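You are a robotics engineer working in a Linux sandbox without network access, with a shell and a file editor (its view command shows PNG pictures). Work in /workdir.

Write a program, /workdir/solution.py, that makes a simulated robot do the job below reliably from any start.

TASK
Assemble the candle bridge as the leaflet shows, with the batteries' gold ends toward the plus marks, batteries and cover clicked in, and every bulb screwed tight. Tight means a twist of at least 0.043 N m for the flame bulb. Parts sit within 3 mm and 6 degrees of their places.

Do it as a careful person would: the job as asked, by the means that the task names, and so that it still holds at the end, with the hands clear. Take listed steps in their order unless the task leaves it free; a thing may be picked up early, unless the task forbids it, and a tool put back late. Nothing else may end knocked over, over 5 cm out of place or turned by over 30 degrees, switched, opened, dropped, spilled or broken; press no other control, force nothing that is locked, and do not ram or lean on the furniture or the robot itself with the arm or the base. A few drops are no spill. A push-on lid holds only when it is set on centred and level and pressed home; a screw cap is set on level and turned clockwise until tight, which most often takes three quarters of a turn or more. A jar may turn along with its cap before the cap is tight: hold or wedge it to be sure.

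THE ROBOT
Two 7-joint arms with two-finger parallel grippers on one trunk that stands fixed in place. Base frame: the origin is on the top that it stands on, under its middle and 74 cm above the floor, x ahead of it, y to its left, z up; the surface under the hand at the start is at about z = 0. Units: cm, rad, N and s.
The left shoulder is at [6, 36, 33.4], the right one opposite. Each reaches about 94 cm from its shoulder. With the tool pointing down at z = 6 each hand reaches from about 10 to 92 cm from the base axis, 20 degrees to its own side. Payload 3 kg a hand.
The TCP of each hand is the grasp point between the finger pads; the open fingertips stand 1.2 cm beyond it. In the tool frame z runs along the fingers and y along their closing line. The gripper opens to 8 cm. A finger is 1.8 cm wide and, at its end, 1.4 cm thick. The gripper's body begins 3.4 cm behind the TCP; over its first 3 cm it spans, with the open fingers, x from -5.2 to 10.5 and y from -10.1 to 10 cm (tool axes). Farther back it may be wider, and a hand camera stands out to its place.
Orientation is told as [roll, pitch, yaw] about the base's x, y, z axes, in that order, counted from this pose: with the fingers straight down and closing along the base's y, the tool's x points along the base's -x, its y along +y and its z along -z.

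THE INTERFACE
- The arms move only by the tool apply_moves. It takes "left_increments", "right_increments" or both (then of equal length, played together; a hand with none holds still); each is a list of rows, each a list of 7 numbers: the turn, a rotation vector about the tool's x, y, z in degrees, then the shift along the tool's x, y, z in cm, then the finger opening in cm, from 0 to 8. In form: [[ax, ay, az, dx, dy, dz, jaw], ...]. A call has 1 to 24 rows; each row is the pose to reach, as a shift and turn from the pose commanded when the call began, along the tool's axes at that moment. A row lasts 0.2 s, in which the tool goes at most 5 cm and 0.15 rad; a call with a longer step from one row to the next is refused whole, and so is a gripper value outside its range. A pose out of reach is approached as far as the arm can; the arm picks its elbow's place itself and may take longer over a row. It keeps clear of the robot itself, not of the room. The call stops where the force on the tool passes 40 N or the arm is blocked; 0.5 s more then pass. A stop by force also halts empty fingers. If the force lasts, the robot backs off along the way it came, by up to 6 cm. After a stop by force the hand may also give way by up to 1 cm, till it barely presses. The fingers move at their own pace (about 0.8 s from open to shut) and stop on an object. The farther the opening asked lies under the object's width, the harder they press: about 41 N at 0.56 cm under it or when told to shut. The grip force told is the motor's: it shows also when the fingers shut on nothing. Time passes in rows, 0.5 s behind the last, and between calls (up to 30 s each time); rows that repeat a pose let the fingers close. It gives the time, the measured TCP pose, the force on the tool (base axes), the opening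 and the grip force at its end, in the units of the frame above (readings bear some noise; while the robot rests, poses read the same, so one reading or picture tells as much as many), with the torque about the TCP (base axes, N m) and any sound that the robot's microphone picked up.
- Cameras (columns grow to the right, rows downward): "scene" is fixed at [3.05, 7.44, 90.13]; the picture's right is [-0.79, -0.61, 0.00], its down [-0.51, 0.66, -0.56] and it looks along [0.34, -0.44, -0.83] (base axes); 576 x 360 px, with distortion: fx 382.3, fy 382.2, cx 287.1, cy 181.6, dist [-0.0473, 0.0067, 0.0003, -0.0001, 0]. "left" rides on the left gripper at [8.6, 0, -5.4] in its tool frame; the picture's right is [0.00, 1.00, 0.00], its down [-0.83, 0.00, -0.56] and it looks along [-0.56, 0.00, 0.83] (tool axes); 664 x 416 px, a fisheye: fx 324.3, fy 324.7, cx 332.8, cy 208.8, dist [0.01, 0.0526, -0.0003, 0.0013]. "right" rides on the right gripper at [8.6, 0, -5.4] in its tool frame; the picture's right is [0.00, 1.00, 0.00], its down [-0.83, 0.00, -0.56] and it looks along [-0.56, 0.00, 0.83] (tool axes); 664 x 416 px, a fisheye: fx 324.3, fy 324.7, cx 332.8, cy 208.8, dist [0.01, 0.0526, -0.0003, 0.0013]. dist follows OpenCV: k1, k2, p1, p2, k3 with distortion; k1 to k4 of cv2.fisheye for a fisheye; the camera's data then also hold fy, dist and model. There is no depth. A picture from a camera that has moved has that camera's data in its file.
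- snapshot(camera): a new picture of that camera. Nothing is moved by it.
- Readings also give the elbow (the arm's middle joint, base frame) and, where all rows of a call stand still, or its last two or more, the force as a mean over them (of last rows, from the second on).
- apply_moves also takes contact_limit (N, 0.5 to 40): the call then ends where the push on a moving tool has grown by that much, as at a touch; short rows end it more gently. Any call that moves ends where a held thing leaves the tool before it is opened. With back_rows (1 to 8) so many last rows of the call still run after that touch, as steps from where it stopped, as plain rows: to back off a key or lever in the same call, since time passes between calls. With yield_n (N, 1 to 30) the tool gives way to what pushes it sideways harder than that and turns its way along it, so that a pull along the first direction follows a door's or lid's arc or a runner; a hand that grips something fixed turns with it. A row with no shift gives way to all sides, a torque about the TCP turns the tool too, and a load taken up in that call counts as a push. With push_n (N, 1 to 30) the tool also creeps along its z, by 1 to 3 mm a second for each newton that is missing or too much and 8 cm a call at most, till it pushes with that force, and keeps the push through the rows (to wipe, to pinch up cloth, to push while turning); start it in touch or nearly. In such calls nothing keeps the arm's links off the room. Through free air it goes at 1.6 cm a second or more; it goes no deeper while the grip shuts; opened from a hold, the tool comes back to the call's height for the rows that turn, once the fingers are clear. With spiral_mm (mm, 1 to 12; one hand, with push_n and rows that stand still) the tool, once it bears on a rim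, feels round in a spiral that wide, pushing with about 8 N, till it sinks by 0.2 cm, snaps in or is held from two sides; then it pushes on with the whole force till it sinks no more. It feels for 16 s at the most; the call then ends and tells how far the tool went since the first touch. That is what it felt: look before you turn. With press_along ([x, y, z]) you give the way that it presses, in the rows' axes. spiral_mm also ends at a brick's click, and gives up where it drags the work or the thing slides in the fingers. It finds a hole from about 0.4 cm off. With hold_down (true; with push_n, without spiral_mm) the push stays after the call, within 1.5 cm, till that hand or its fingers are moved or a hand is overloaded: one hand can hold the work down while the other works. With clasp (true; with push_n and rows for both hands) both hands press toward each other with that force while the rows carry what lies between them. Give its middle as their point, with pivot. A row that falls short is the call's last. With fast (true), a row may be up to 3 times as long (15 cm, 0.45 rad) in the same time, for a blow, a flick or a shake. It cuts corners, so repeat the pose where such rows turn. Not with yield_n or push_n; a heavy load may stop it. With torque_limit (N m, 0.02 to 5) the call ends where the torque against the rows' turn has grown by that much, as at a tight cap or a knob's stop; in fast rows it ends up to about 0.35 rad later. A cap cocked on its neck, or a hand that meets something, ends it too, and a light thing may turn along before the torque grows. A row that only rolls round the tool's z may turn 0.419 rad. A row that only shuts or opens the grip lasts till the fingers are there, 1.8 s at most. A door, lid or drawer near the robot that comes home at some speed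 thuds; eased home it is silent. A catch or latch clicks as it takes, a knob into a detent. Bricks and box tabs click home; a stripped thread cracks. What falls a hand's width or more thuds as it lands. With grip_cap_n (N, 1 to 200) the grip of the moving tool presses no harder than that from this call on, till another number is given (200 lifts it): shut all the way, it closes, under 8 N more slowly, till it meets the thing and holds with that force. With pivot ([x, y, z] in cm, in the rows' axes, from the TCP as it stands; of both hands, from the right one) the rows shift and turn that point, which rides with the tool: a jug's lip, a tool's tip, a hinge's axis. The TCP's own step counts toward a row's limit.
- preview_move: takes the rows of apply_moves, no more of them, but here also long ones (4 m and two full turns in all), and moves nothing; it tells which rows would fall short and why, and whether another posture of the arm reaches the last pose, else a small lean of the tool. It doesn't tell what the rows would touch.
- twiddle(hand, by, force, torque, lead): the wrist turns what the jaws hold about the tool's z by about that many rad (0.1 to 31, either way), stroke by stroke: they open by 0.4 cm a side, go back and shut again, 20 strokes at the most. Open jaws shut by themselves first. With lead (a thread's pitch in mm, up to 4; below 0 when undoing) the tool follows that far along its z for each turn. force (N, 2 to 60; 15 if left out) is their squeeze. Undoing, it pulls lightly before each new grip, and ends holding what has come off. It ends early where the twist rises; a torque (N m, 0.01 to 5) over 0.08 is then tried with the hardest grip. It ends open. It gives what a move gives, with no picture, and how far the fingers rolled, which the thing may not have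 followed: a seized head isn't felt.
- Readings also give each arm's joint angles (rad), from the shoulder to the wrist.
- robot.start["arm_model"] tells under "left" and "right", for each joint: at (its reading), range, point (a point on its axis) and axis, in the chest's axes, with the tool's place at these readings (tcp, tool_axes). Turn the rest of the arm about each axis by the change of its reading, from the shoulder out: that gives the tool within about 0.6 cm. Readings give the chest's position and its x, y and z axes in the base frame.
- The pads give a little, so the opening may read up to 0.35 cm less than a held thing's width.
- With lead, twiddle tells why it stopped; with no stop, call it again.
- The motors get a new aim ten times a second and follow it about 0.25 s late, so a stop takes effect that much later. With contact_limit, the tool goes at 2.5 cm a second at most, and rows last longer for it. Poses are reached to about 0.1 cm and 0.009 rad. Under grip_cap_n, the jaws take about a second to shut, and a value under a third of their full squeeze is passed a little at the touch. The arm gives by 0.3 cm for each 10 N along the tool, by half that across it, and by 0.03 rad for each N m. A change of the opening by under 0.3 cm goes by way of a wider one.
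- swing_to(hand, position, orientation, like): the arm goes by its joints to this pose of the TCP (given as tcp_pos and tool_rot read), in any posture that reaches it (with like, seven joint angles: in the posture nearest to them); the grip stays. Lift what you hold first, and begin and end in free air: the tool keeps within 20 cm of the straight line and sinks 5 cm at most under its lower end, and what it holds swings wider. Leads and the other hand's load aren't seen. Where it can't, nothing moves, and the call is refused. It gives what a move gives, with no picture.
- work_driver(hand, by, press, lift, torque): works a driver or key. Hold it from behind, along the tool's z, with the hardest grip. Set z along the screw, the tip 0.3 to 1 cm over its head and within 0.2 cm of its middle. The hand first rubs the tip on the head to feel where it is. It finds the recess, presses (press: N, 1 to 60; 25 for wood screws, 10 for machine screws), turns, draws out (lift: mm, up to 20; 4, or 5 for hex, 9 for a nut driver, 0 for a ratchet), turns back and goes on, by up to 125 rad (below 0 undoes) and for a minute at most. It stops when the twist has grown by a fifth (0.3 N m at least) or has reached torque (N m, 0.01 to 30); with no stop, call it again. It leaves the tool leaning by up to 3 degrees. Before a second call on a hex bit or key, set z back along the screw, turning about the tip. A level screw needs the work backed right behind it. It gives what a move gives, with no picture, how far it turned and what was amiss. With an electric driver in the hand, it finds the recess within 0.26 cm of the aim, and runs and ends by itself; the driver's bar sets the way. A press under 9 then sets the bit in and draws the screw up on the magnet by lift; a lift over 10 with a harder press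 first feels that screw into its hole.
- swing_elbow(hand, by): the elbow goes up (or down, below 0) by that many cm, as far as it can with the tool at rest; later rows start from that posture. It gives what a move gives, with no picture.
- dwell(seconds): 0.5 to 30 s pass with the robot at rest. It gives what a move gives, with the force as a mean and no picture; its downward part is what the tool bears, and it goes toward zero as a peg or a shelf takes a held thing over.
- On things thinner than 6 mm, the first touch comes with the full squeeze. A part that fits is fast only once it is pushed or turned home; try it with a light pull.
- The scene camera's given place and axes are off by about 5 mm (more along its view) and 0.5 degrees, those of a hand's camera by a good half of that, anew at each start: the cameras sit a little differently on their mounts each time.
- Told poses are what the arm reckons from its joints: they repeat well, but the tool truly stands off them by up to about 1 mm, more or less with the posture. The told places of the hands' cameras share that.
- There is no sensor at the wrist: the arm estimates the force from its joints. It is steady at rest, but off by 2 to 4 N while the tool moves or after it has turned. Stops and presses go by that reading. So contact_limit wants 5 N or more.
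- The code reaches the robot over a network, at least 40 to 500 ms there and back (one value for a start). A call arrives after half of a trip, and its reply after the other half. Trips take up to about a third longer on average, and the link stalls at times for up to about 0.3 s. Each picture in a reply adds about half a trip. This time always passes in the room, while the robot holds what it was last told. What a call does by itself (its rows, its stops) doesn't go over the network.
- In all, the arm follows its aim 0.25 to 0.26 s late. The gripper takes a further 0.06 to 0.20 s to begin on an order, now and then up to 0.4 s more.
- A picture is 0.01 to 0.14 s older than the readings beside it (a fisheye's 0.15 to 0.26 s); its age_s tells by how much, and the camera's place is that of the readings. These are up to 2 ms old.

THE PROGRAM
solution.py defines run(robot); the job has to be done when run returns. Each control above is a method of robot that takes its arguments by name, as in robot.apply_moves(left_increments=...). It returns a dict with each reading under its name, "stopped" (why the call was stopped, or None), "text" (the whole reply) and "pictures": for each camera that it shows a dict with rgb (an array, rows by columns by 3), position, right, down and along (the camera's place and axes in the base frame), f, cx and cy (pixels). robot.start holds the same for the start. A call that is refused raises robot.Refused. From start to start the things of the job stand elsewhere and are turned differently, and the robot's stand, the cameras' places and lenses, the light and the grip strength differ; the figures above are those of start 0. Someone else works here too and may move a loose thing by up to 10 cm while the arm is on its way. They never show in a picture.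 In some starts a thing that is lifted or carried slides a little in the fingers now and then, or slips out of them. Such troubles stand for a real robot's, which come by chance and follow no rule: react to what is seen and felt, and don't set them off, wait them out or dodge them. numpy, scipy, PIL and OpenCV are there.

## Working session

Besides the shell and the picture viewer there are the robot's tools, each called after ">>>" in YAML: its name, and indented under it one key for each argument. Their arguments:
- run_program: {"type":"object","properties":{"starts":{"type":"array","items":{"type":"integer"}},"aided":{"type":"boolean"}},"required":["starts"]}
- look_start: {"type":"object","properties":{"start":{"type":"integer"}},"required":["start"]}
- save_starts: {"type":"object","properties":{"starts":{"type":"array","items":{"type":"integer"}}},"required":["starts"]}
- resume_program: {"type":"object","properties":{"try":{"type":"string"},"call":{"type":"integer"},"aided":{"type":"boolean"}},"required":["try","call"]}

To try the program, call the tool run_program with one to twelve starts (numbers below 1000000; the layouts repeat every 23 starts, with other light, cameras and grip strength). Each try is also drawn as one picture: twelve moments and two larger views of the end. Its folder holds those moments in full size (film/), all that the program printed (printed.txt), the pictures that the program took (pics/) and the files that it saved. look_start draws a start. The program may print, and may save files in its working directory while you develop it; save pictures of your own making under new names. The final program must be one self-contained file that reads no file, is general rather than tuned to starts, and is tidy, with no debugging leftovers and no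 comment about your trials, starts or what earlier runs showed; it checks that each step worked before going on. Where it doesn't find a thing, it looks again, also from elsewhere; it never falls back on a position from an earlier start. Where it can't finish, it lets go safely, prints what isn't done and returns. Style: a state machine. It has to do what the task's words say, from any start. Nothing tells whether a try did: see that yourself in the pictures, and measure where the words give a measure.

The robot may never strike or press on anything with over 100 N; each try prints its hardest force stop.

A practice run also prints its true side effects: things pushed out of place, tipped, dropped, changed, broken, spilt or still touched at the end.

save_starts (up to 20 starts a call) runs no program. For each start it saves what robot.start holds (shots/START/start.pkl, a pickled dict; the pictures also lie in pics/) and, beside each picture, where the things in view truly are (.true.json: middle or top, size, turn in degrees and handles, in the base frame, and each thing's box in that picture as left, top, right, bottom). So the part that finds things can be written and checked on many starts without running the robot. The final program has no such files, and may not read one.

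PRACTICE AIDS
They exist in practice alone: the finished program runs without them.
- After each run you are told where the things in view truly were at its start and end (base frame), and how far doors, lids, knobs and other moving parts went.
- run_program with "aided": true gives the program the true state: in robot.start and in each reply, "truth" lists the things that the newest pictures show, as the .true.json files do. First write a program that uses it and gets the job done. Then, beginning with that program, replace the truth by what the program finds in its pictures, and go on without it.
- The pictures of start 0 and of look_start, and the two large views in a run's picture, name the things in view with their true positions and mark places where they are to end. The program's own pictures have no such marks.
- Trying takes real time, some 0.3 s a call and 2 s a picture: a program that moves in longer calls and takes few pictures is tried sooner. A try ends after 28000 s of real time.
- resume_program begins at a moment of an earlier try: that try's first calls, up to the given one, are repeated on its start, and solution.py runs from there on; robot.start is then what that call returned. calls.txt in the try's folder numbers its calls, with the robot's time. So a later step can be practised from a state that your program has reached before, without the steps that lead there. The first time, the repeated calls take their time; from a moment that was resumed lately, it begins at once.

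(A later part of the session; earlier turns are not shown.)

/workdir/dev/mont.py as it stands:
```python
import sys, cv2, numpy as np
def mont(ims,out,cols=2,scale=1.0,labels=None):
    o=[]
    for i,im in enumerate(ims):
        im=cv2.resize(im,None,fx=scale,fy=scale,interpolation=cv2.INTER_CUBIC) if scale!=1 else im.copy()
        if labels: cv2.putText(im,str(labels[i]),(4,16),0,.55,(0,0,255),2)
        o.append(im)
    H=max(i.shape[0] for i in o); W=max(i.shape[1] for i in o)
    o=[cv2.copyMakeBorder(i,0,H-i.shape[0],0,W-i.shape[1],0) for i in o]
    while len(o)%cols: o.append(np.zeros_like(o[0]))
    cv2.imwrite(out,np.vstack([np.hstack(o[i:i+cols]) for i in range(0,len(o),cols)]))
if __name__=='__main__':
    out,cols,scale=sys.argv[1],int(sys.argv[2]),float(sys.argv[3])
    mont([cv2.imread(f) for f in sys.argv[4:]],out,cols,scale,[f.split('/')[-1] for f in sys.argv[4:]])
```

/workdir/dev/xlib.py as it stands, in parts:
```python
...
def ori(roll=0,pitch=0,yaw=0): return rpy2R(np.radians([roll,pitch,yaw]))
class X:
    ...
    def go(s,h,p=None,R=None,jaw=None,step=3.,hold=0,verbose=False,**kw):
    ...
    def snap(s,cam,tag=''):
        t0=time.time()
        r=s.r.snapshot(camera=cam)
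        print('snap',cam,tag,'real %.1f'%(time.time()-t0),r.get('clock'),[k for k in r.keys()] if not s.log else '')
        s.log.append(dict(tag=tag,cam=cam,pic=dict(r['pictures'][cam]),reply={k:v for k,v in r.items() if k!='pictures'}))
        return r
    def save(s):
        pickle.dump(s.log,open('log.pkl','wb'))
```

View /workdir/v/a.png

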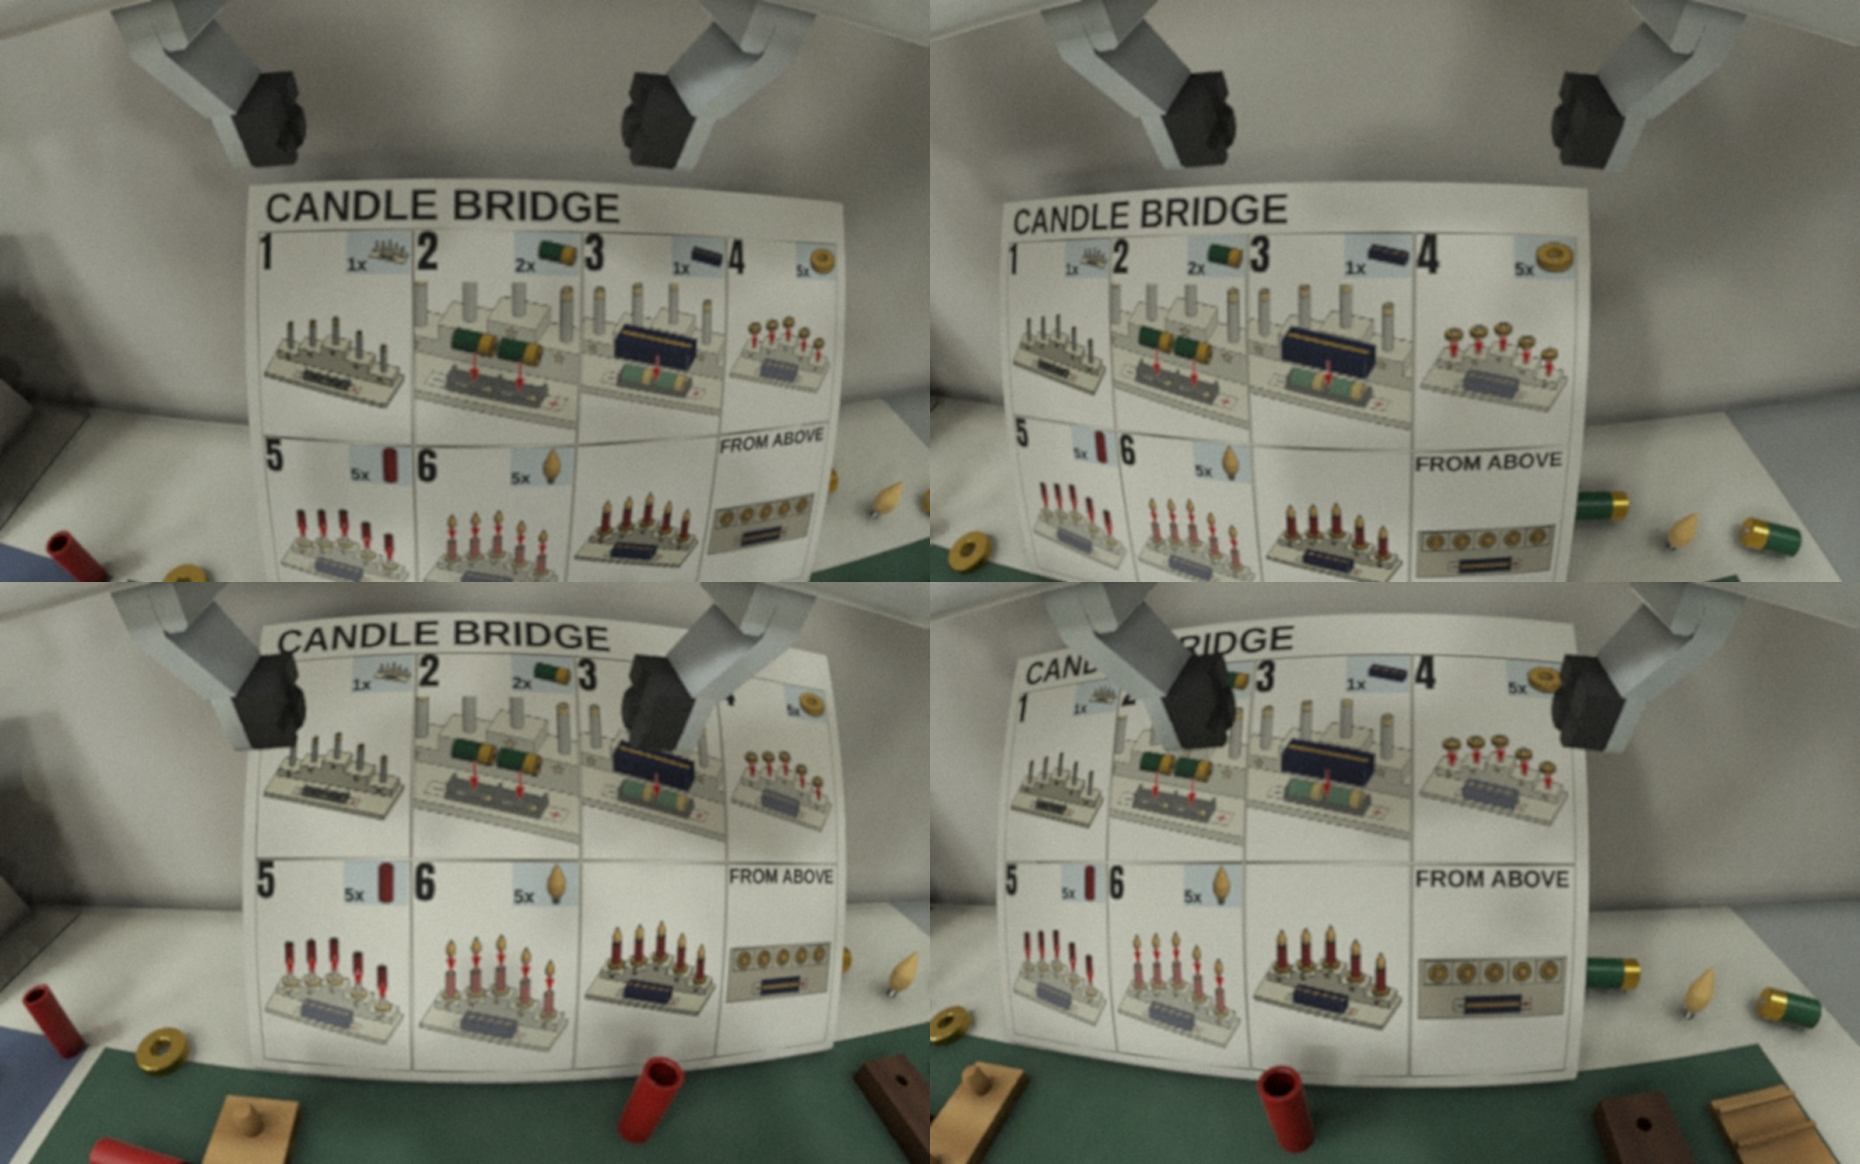

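View /workdir/v/b.png

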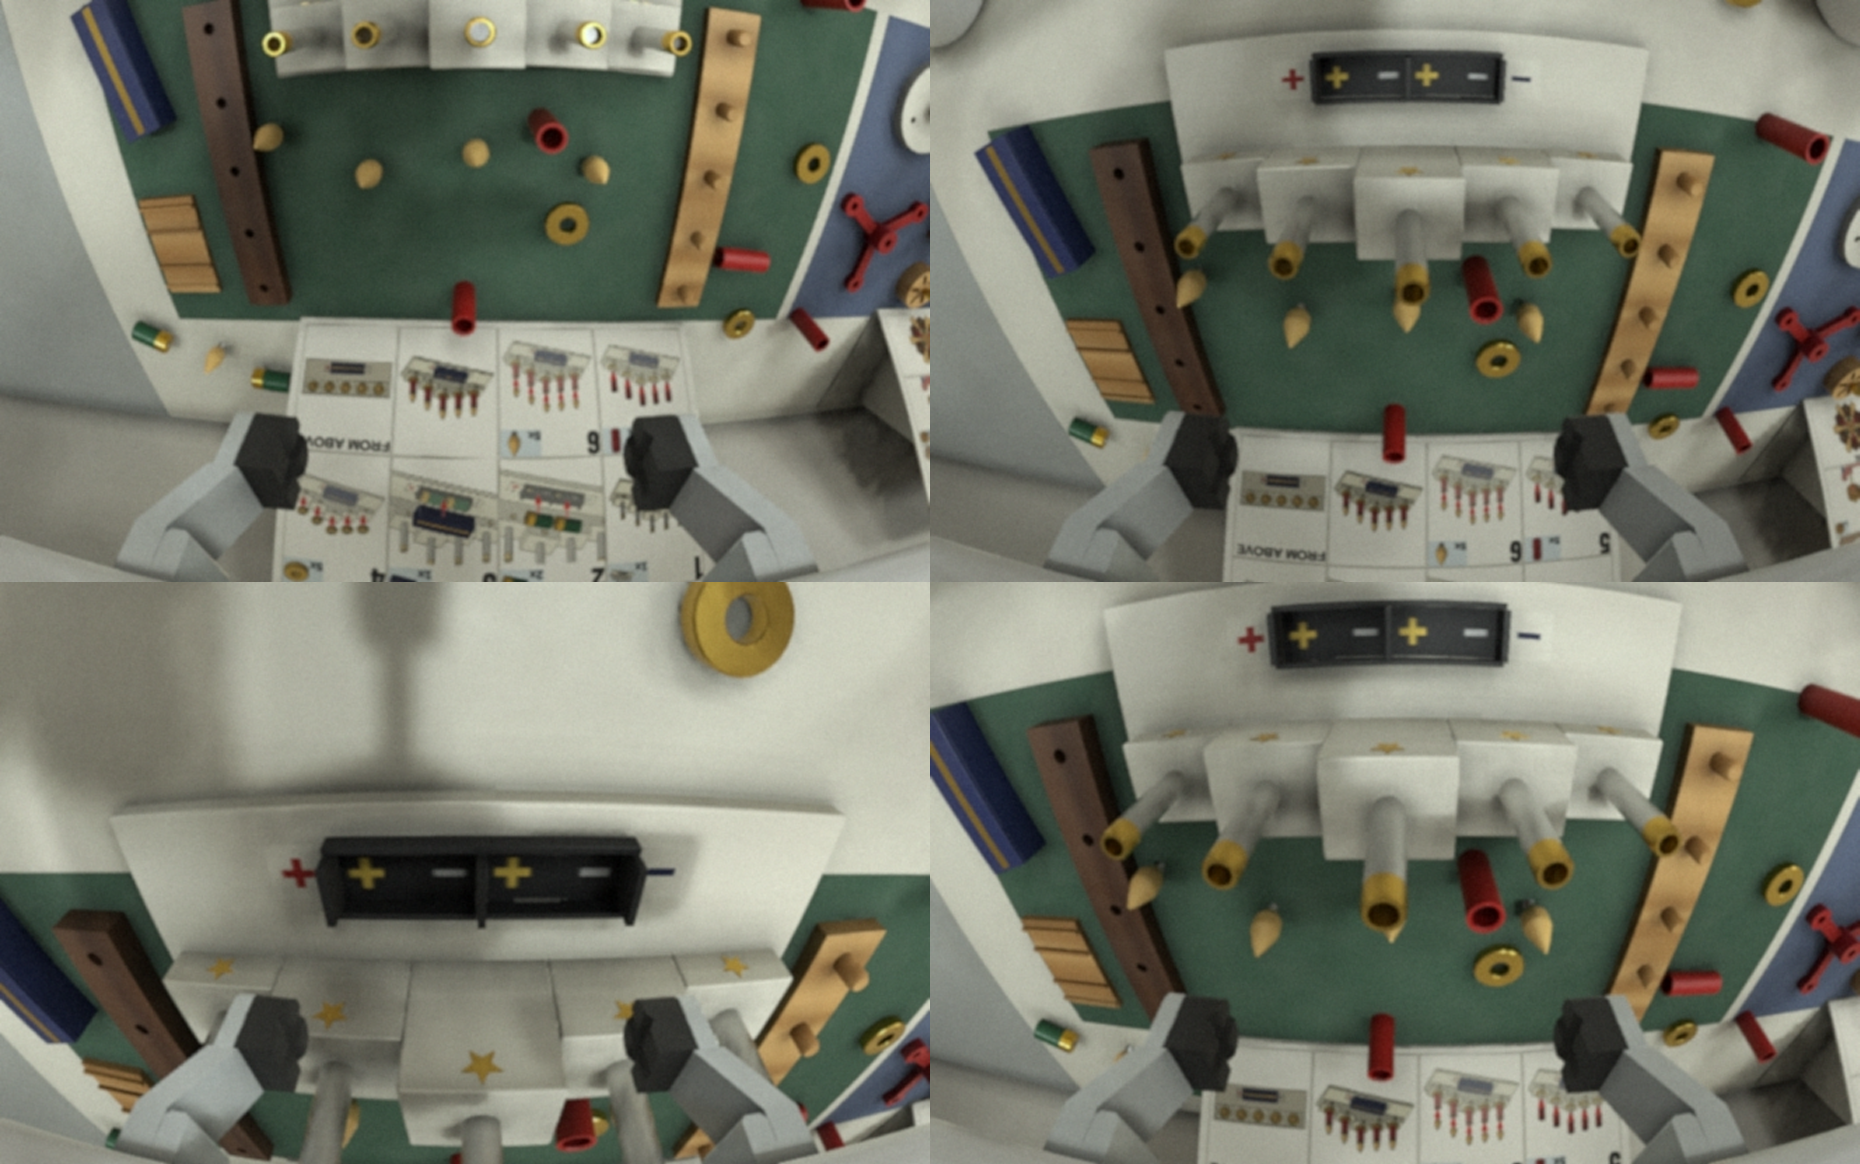

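```bash
cd /workdir; cat > dev/e2.py <<'EOF'
def run(robot):
    x=X(robot)
    def view(h,p,R,tag):
        x.go(h,p,R,hold=2); x.snap(h,tag)
    x.go('left',[45,55,40])
    x.go('right',[55,-10,38])
    view('right',[38,3,30],ori(0,10,0),'cal')
    view('right',[33,3,30],ori(0,10,90),'cal')
    x.go('right',[33,3,30],ori(0,10,0))
    view('right',[33,3,30],ori(0,10,-90),'cal')
    view('right',[36,3,30],ori(0,10,-150),'cal')
    x.go('right',[33,3,30],ori(0,10,-70))
    view('right',[36,3,21],ori(0,0,0),'cal')
    x.go('right',[28,3,21],ori(0,0,0))
    view('right',[29,3,7],ori(0,0,0),'box')
    view('right',[25,3,9],ori(0,-35,0),'box')
    view('right',[30,3,20],ori(0,-35,0),'posts')
    x.go('right',[26,-8,22],ori(0,0,90))
    view('right',[26,-4,10],ori(0,-25,90),'side')
    x.go('right',[26,-8,24],ori(0,0,90))
    x.go('right',[30,-27,24],ori(0,0,0))
    view('right',[32,-27,7],ori(0,10,0),'lying bulb')
    view('right',[31,-27,7],ori(0,10,60),'lying bulb')
    view('right',[31,-27,7],ori(0,10,-60),'lying bulb')
    x.go('right',[35,-27,30],ori(0,0,0))
    # gripper views
    x.go('left',[35,18,30])
    x.go('right',[35,-8,42],ori(0,0,90))
    view('right',[35,-3,42],ori(0,-56,90),'grip side')
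    x.go('left',[35,18,30],ori(0,0,90)); x.snap('right','grip cam side')
    x.go('left',[35,18,30],ori(0,0,0))
    x.go('left',[35,18,30],ori(0,0,-90)); x.snap('right','grip back side')
    x.go('left',[35,18,30],ori(0,0,-90),jaw=0,hold=5); x.snap('right','grip back side');x.snap('left','shut')
    x.go('left',[35,10,38],ori(0,0,-90),jaw=2.6,hold=5); x.snap('right','finger');x.snap('left','half')
    x.go('left',[35,14,38],ori(0,0,0),jaw=2.6,hold=2); x.snap('right','finger')
    x.go('left',[35,30,30],ori(0,0,0),jaw=8)
    view('left',[19,20,8],ori(0,0,-20),'ring')
    view('left',[19,20,3],ori(0,0,-20),'ring')
    x.go('left',[19,20,20],ori(0,0,0))
    x.go('left',[50,31,20],ori(0,0,0))
    view('left',[50,31,9],ori(0,0,0),'sleeve')
    x.go('left',[50,31,30],ori(0,0,0))
    x.go('left',[45,8,30],ori(0,0,0))
    view('left',[50,8,22],ori(0,0,0),'bulb')
    x.save()
EOF
cat dev/xlib.py dev/e2.py > solution.py
```

```text
(no output)
```

>>> run_program:
  starts: [11]
  aided: true

```text
start 11: the program ran to its end; ended at 100 s after 63 calls; force stops 0; side effects: none; picture: runs/004_start11/film.png
truly, at the start (base frame, cm): candle bridge middle [33.8, 3.2, 7.4], turned -88.0 degrees; candle sleeve middle [24.7, 39.1, 2.9], turned -160.0 degrees; drip ring middle [17.4, 19.6, 0.6], turned -63.0 degrees; candle sleeve middle [34.3, 39.1, 2.9], turned -108.0 degrees; drip ring middle [41.7, 35.6, 0.6], turned -165.0 degrees; candle sleeve middle [61.1, 30.2, 2.9], turned 101.0 degrees; drip ring middle [63.4, 28.1, 0.6], turned -30.0 degrees; candle sleeve middle [54.4, 40.5, 2.9], turned -59.0 degrees; drip ring middle [33.1, 32.1, 0.6], turned 40.0 degrees; candle sleeve middle [49.7, 31.2, 2.9], turned -111.0 degrees; flame bulb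 middle [50.2, -11.2, 2.6], turned 151.0 degrees; flame bulb middle [29.4, -27.3, 1.0], turned -175.0 degrees; flame bulb middle [19.7, -36.5, 2.6], turned 78.0 degrees; flame bulb middle [49.7, 8.0, 2.6], turned -114.0 degrees; flame bulb middle [49.2, -4.9, 2.6], turned 48.0 degrees; battery middle [26.6, -31.4, 1.3], turned -137.0 degrees
truly, at the end (base frame, cm): candle bridge middle [33.8, 3.2, 7.4], turned -88.0 degrees; drip ring middle [9.5, 18.5, 0.6], turned -58.0 degrees; candle sleeve middle [24.7, 39.1, 2.9], turned -160.0 degrees; drip ring middle [17.4, 19.6, 0.6], turned -63.0 degrees; candle sleeve middle [34.3, 39.1, 2.9], turned -108.0 degrees; drip ring middle [41.7, 35.6, 0.6], turned -165.0 degrees; candle sleeve middle [61.1, 30.2, 2.9], turned 101.0 degrees; drip ring middle [63.4, 28.1, 0.6], turned -30.0 degrees; candle sleeve middle [54.4, 40.5, 2.9], turned -59.0 degrees; drip ring middle [33.1, 32.1, 0.6], turned 40.0 degrees; candle sleeve middle [49.7, 31.2, 2.9], turned -111.0 degrees; flame bulb middle [50.2, -11.2, 2.6], turned 151.0 degrees; flame bulb middle [29.4, -27.3, 1.0], turned -175.0 degrees; flame bulb middle [19.7, -36.5, 2.6], turned 78.0 degrees; flame bulb middle [49.7, 8.0, 2.6], turned -114.0 degrees; flame bulb middle [49.2, -4.9, 2.6], turned 48.0 degrees
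0 g=0.1 stop=None
go left n=13 real=2.8 clk=73.7 aim=[35. 18. 30.] got=[35.01, 17.97, 30.02] rot=[0.0, 0.002, -1.573] F=[-2.4, -0.9, 2.7] T=[0.24, -0.48, 0.46] op=8.0 g=0.1 stop=None
snap right grip back side real 2.0 None 
go left n=6 real=1.7 clk=76.4 aim=[35. 18. 30.] got=[35.01, 17.98, 30.02] rot=[0.0, 0.002, -1.571] F=[-2.5, -1.1, 3.0] T=[0.27, -0.48, 0.43] op=0.0 g=28.8 stop=None
snap right grip back side real 1.6 None 
snap left shut real 2.4 None 
go left n=9 real=1.5 clk=78.9 aim=[35. 10. 38.] got=[35.0, 9.99, 37.97] rot=[0.0, 0.002, -1.569] F=[-0.5, -0.4, 1.9] T=[0.27, -0.23, 0.41] op=2.59 g=0.0 stop=None
snap right finger real 3.4 None 
snap left half real 2.2 None 
go left n=15 real=2.4 clk=82.7 aim=[35. 14. 38.] got=[35.02, 13.99, 37.97] rot=[-0.002, -0.003, -0.004] F=[-0.2, -0.1, 0.2] T=[-0.07, -0.01, 0.01] op=2.59 g=0.0 stop=None
snap right finger real 2.7 None 
go left n=6 real=1.1 clk=84.6 aim=[35. 30. 30.] got=[35.02, 29.99, 30.0] rot=[-0.005, -0.002, 0.003] F=[1.6, -1.0, 1.4] T=[-0.01, 0.16, 0.04] op=7.97 g=0.0 stop=None
go left n=12 real=2.8 clk=86.8 aim=[19. 20.  8.] got=[27.98, 25.43, 20.17] rot=[0.002, 0.0, -0.155] F=[0.2, -0.9, 0.7] T=[0.1, -0.03, -0.13] op=7.97 g=0.0 stop=None
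snap left ring real 2.1 None 
go left n=4 real=0.7 clk=87.6 aim=[19. 20.  3.] got=[28.11, 25.41, 19.39] rot=[0.002, 0.006, -0.155] F=[0.5, -0.8, 0.7] T=[0.08, 0.09, -0.01] op=7.97 g=0.0 stop=None
snap left ring real 1.9 None 
go left n=6 real=1.6 clk=89.5 aim=[19. 20. 20.] got=[28.22, 25.34, 36.38] rot=[0.0, 0.007, 0.192] F=[0.8, 0.1, 0.0] T=[-0.24, 0.16, -0.05] op=7.97 g=0.2 stop=None
go left n=11 real=2.3 clk=92.3 aim=[50. 31. 20.] got=[56.62, 42.04, 36.3] rot=[0.005, 0.009, 0.192] F=[0.3, -1.1, 0.5] T=[-0.05, 0.04, -0.07] op=7.97 g=0.0 stop=None
go left n=6 real=2.2 clk=94.0 aim=[50. 31.  9.] got=[56.51, 42.03, 25.24] rot=[0.007, 0.005, 0.192] F=[1.0, 0.0, 0.0] T=[-0.04, 0.17, -0.04] op=7.97 g=0.0 stop=None
snap left sleeve real 1.8 None 
go left n=7 real=1.8 clk=96.1 aim=[50. 31. 30.] got=[56.6, 42.01, 46.23] rot=[0.007, 0.005, 0.192] F=[0.4, -0.9, 0.4] T=[0.03, 0.04, -0.01] op=7.97 g=0.1 stop=None
go left n=8 real=1.4 clk=98.3 aim=[45.  8. 30.] got=[56.08, 18.46, 46.19] rot=[0.009, 0.005, 0.194] F=[-0.8, 0.8, 0.4] T=[-0.22, -0.02, -0.06] op=7.97 g=0.0 stop=None
go left n=6 real=1.9 clk=100.0 aim=[50.  8. 22.] got=[60.89, 19.47, 38.09] rot=[0.007, 0.007, 0.192] F=[1.7, 0.4, 0.5] T=[-0.17, 0.08, -0.08] op=7.97 g=0.1 stop=None
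snap left bulb real 1.8 None
```

```bash
cd /workdir; cut -c1-150 runs/004_start11/printed.txt | grep '^go' | head -32; python3 -c "
import sys,pickle; sys.path.insert(0,'dev')
from mont import *
L=pickle.load(open('runs/004_start11/log.pkl','rb'))
print([(i,l['tag']) for i,l in enumerate(L)])
g=lambda i:L[i]['pic']['rgb'][:,:,::-1].copy()
mont([g(i) for i in (5,6,7,8)],'v/a.png',2,1.4,(5,6,7,8))
ii=(12,13,14,15,17,19)
mont([g(i)[::-1,::-1].copy() for i in ii],'v/b.png',2,1.2,ii)
"
```

```text
go left n=10 real=1.6 clk=2.6 aim=[45. 55. 40.] got=[45.03, 55.0, 40.02] rot=[-0.002, -0.002, 0.0] F=[1.3, 0.2, 0.5] T=[-0.16, 0.08, -0.06] op=8.0 g=0
go right n=6 real=1.2 clk=4.4 aim=[ 55. -10.  38.] got=[54.94, -9.96, 37.94] rot=[0.0, -0.003, 0.002] F=[-0.1, 0.8, 0.8] T=[0.03, 0.02, 0.08] op=8.0 g
go right n=10 real=1.5 clk=7.0 aim=[38.  3. 30.] got=[37.95, 3.02, 30.05] rot=[-0.002, 0.171, -0.005] F=[2.3, 0.9, 1.3] T=[-0.2, 0.14, -0.04] op=8.0 g
go right n=15 real=3.1 clk=10.7 aim=[33.  3. 30.] got=[32.99, 3.03, 29.97] rot=[0.004, 0.175, 1.573] F=[3.6, -2.3, 0.3] T=[0.13, 0.58, 0.07] op=8.0 g=
go right n=13 real=2.7 clk=13.9 aim=[33.  3. 30.] got=[32.99, 3.08, 29.99] rot=[0.0, 0.171, -0.002] F=[0.1, 0.4, -0.1] T=[-0.16, 0.09, 0.02] op=8.0 g=
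go right n=15 real=2.7 clk=17.5 aim=[33.  3. 30.] got=[32.99, 3.02, 29.99] rot=[-0.004, 0.176, -1.571] F=[-1.3, -1.0, -0.4] T=[-0.02, -0.1, -0.07] op=
go right n=11 real=1.1 clk=19.0 aim=[36.  3. 30.] got=[34.03, 3.07, 29.96] rot=[-0.002, 0.175, -1.92] F=[-1.8, -1.7, -0.5] T=[-0.02, -0.41, -0.08] op=
go right n=11 real=2.5 clk=21.9 aim=[33.  3. 30.] got=[31.71, 1.12, 30.04] rot=[0.0, 0.171, -0.522] F=[-0.9, -0.4, 1.3] T=[-0.04, -0.1, -0.03] op=8.0 
go right n=12 real=1.9 clk=24.9 aim=[36.  3. 21.] got=[34.04, 3.05, 21.04] rot=[0.002, -0.003, 0.7] F=[3.7, 0.3, 0.7] T=[-0.1, 0.45, 0.05] op=8.0 g=0.
go right n=3 real=0.8 clk=26.1 aim=[28.  3. 21.] got=[27.86, -2.13, 21.02] rot=[0.001, -0.004, 0.698] F=[3.4, 2.5, 0.4] T=[-0.2, 0.49, 0.04] op=8.0 g=
go right n=7 real=1.5 clk=28.1 aim=[29.  3.  7.] got=[28.64, -1.43, 7.05] rot=[0.0, 0.0, 0.698] F=[2.1, 1.2, 0.6] T=[-0.14, 0.31, 0.15] op=8.0 g=0.0 s
go right n=7 real=1.2 clk=30.2 aim=[25.  3.  9.] got=[25.57, -3.99, 8.96] rot=[-0.002, -0.611, 0.696] F=[3.6, 1.9, -0.4] T=[0.03, 0.4, 0.02] op=8.0 g=
go right n=7 real=1.5 clk=32.2 aim=[30.  3. 20.] got=[29.4, -0.78, 20.02] rot=[-0.002, -0.611, 0.696] F=[2.1, 2.2, -1.8] T=[-0.24, 0.04, -0.01] op=8.0
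go right n=13 real=2.3 clk=36.0 aim=[26. -8. 22.] got=[33.43, -11.86, 21.97] rot=[0.003, -0.004, 2.265] F=[5.2, 0.7, 2.9] T=[-0.22, 0.94, -0.07] op=8.
go right n=7 real=2.0 clk=38.0 aim=[26. -4. 10.] got=[30.85, -8.72, 10.02] rot=[0.005, -0.433, 2.269] F=[4.8, 1.4, 0.4] T=[-0.15, 0.52, 0.29] op=8.0 g
go right n=5 real=1.6 clk=39.6 aim=[26. -8. 24.] got=[33.38, -11.8, 24.03] rot=[0.002, 0.0, 2.265] F=[4.4, 0.6, 2.3] T=[-0.15, 0.73, 0.0] op=8.0 g=0.1
go right n=13 real=2.3 clk=42.8 aim=[ 30. -27.  24.] got=[48.71, -23.78, 23.99] rot=[0.0, -0.004, 0.693] F=[1.8, 0.1, 1.5] T=[-0.07, 0.42, 0.03] op=8.
go right n=8 real=2.5 clk=45.0 aim=[ 32. -27.   7.] got=[50.16, -22.53, 6.96] rot=[0.0, 0.176, 0.7] F=[2.0, 1.4, 0.1] T=[-0.06, 0.27, -0.02] op=8.0 g=
go right n=11 real=1.7 clk=47.8 aim=[ 31. -27.   7.] got=[49.43, -23.18, 7.01] rot=[0.003, 0.178, 1.741] F=[3.8, 0.1, 1.3] T=[0.14, 0.45, 0.05] op=8.0
go right n=19 real=3.8 clk=52.4 aim=[ 31. -27.   7.] got=[49.44, -23.19, 6.99] rot=[-0.003, 0.176, -0.348] F=[0.8, -0.8, 0.4] T=[-0.03, 0.13, 0.02] op
go right n=9 real=1.7 clk=54.9 aim=[ 35. -27.  30.] got=[52.48, -20.61, 30.07] rot=[0.002, 0.001, 0.7] F=[3.8, -0.4, 0.3] T=[-0.1, 0.56, 0.09] op=8.0 
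go left n=14 real=3.0 clk=58.3 aim=[35. 18. 30.] got=[34.98, 17.95, 30.03] rot=[0.004, 0.0, 0.002] F=[0.0, -0.6, 2.0] T=[-0.04, 0.0, -0.16] op=8.0 g=0
go right n=13 real=2.6 clk=61.4 aim=[35. -8. 42.] got=[40.27, -6.03, 42.08] rot=[0.003, 0.002, 2.269] F=[7.3, -0.4, -0.1] T=[0.06, 1.0, -0.05] op=8.0 
go right n=10 real=2.6 clk=64.0 aim=[35. -3. 42.] got=[37.09, -2.24, 42.04] rot=[0.002, -0.975, 2.269] F=[4.0, 0.3, 0.1] T=[-0.01, 0.05, 0.3] op=8.0 g
go left n=13 real=1.7 clk=67.3 aim=[35. 18. 30.] got=[35.0, 17.96, 30.05] rot=[-0.002, -0.002, 1.574] F=[2.9, 0.7, -0.2] T=[-0.44, 0.48, -0.63] op=8.0
go left n=13 real=2.4 clk=70.5 aim=[35. 18. 30.] got=[35.0, 17.94, 30.02] rot=[0.002, 0.003, 0.0] F=[-0.7, -0.4, 0.0] T=[-0.09, -0.09, -0.06] op=8.0 g
go left n=13 real=2.8 clk=73.7 aim=[35. 18. 30.] got=[35.01, 17.97, 30.02] rot=[0.0, 0.002, -1.573] F=[-2.4, -0.9, 2.7] T=[0.24, -0.48, 0.46] op=8.0 g
go left n=6 real=1.7 clk=76.4 aim=[35. 18. 30.] got=[35.01, 17.98, 30.02] rot=[0.0, 0.002, -1.571] F=[-2.5, -1.1, 3.0] T=[0.27, -0.48, 0.43] op=0.0 g=
go left n=9 real=1.5 clk=78.9 aim=[35. 10. 38.] got=[35.0, 9.99, 37.97] rot=[0.0, 0.002, -1.569] F=[-0.5, -0.4, 1.9] T=[0.27, -0.23, 0.41] op=2.59 g=0
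go left n=15 real=2.4 clk=82.7 aim=[35. 14. 38.] got=[35.02, 13.99, 37.97] rot=[-0.002, -0.003, -0.004] F=[-0.2, -0.1, 0.2] T=[-0.07, -0.01, 0.01] op=
go left n=6 real=1.1 clk=84.6 aim=[35. 30. 30.] got=[35.02, 29.99, 30.0] rot=[-0.005, -0.002, 0.003] F=[1.6, -1.0, 1.4] T=[-0.01, 0.16, 0.04] op=7.97 
go left n=12 real=2.8 clk=86.8 aim=[19. 20.  8.] got=[27.98, 25.43, 20.17] rot=[0.002, 0.0, -0.155] F=[0.2, -0.9, 0.7] T=[0.1, -0.03, -0.13] op=7.97 g
[(0, 'cal'), (1, 'cal'), (2, 'cal'), (3, 'cal'), (4, 'cal'), (5, 'box'), (6, 'box'), (7, 'posts'), (8, 'side'), (9, 'lying bulb'), (10, 'lying bulb'), (11, 'lying bulb'), (12, 'grip side'), (13, 'grip cam side'), (14, 'grip back side'), (15, 'grip back side'), (16, 'shut'), (17, 'finger'), (18, 'half'), (19, 'finger'), (20, 'ring'), (21, 'ring'), (22, 'sleeve'), (23, 'bulb')]
```

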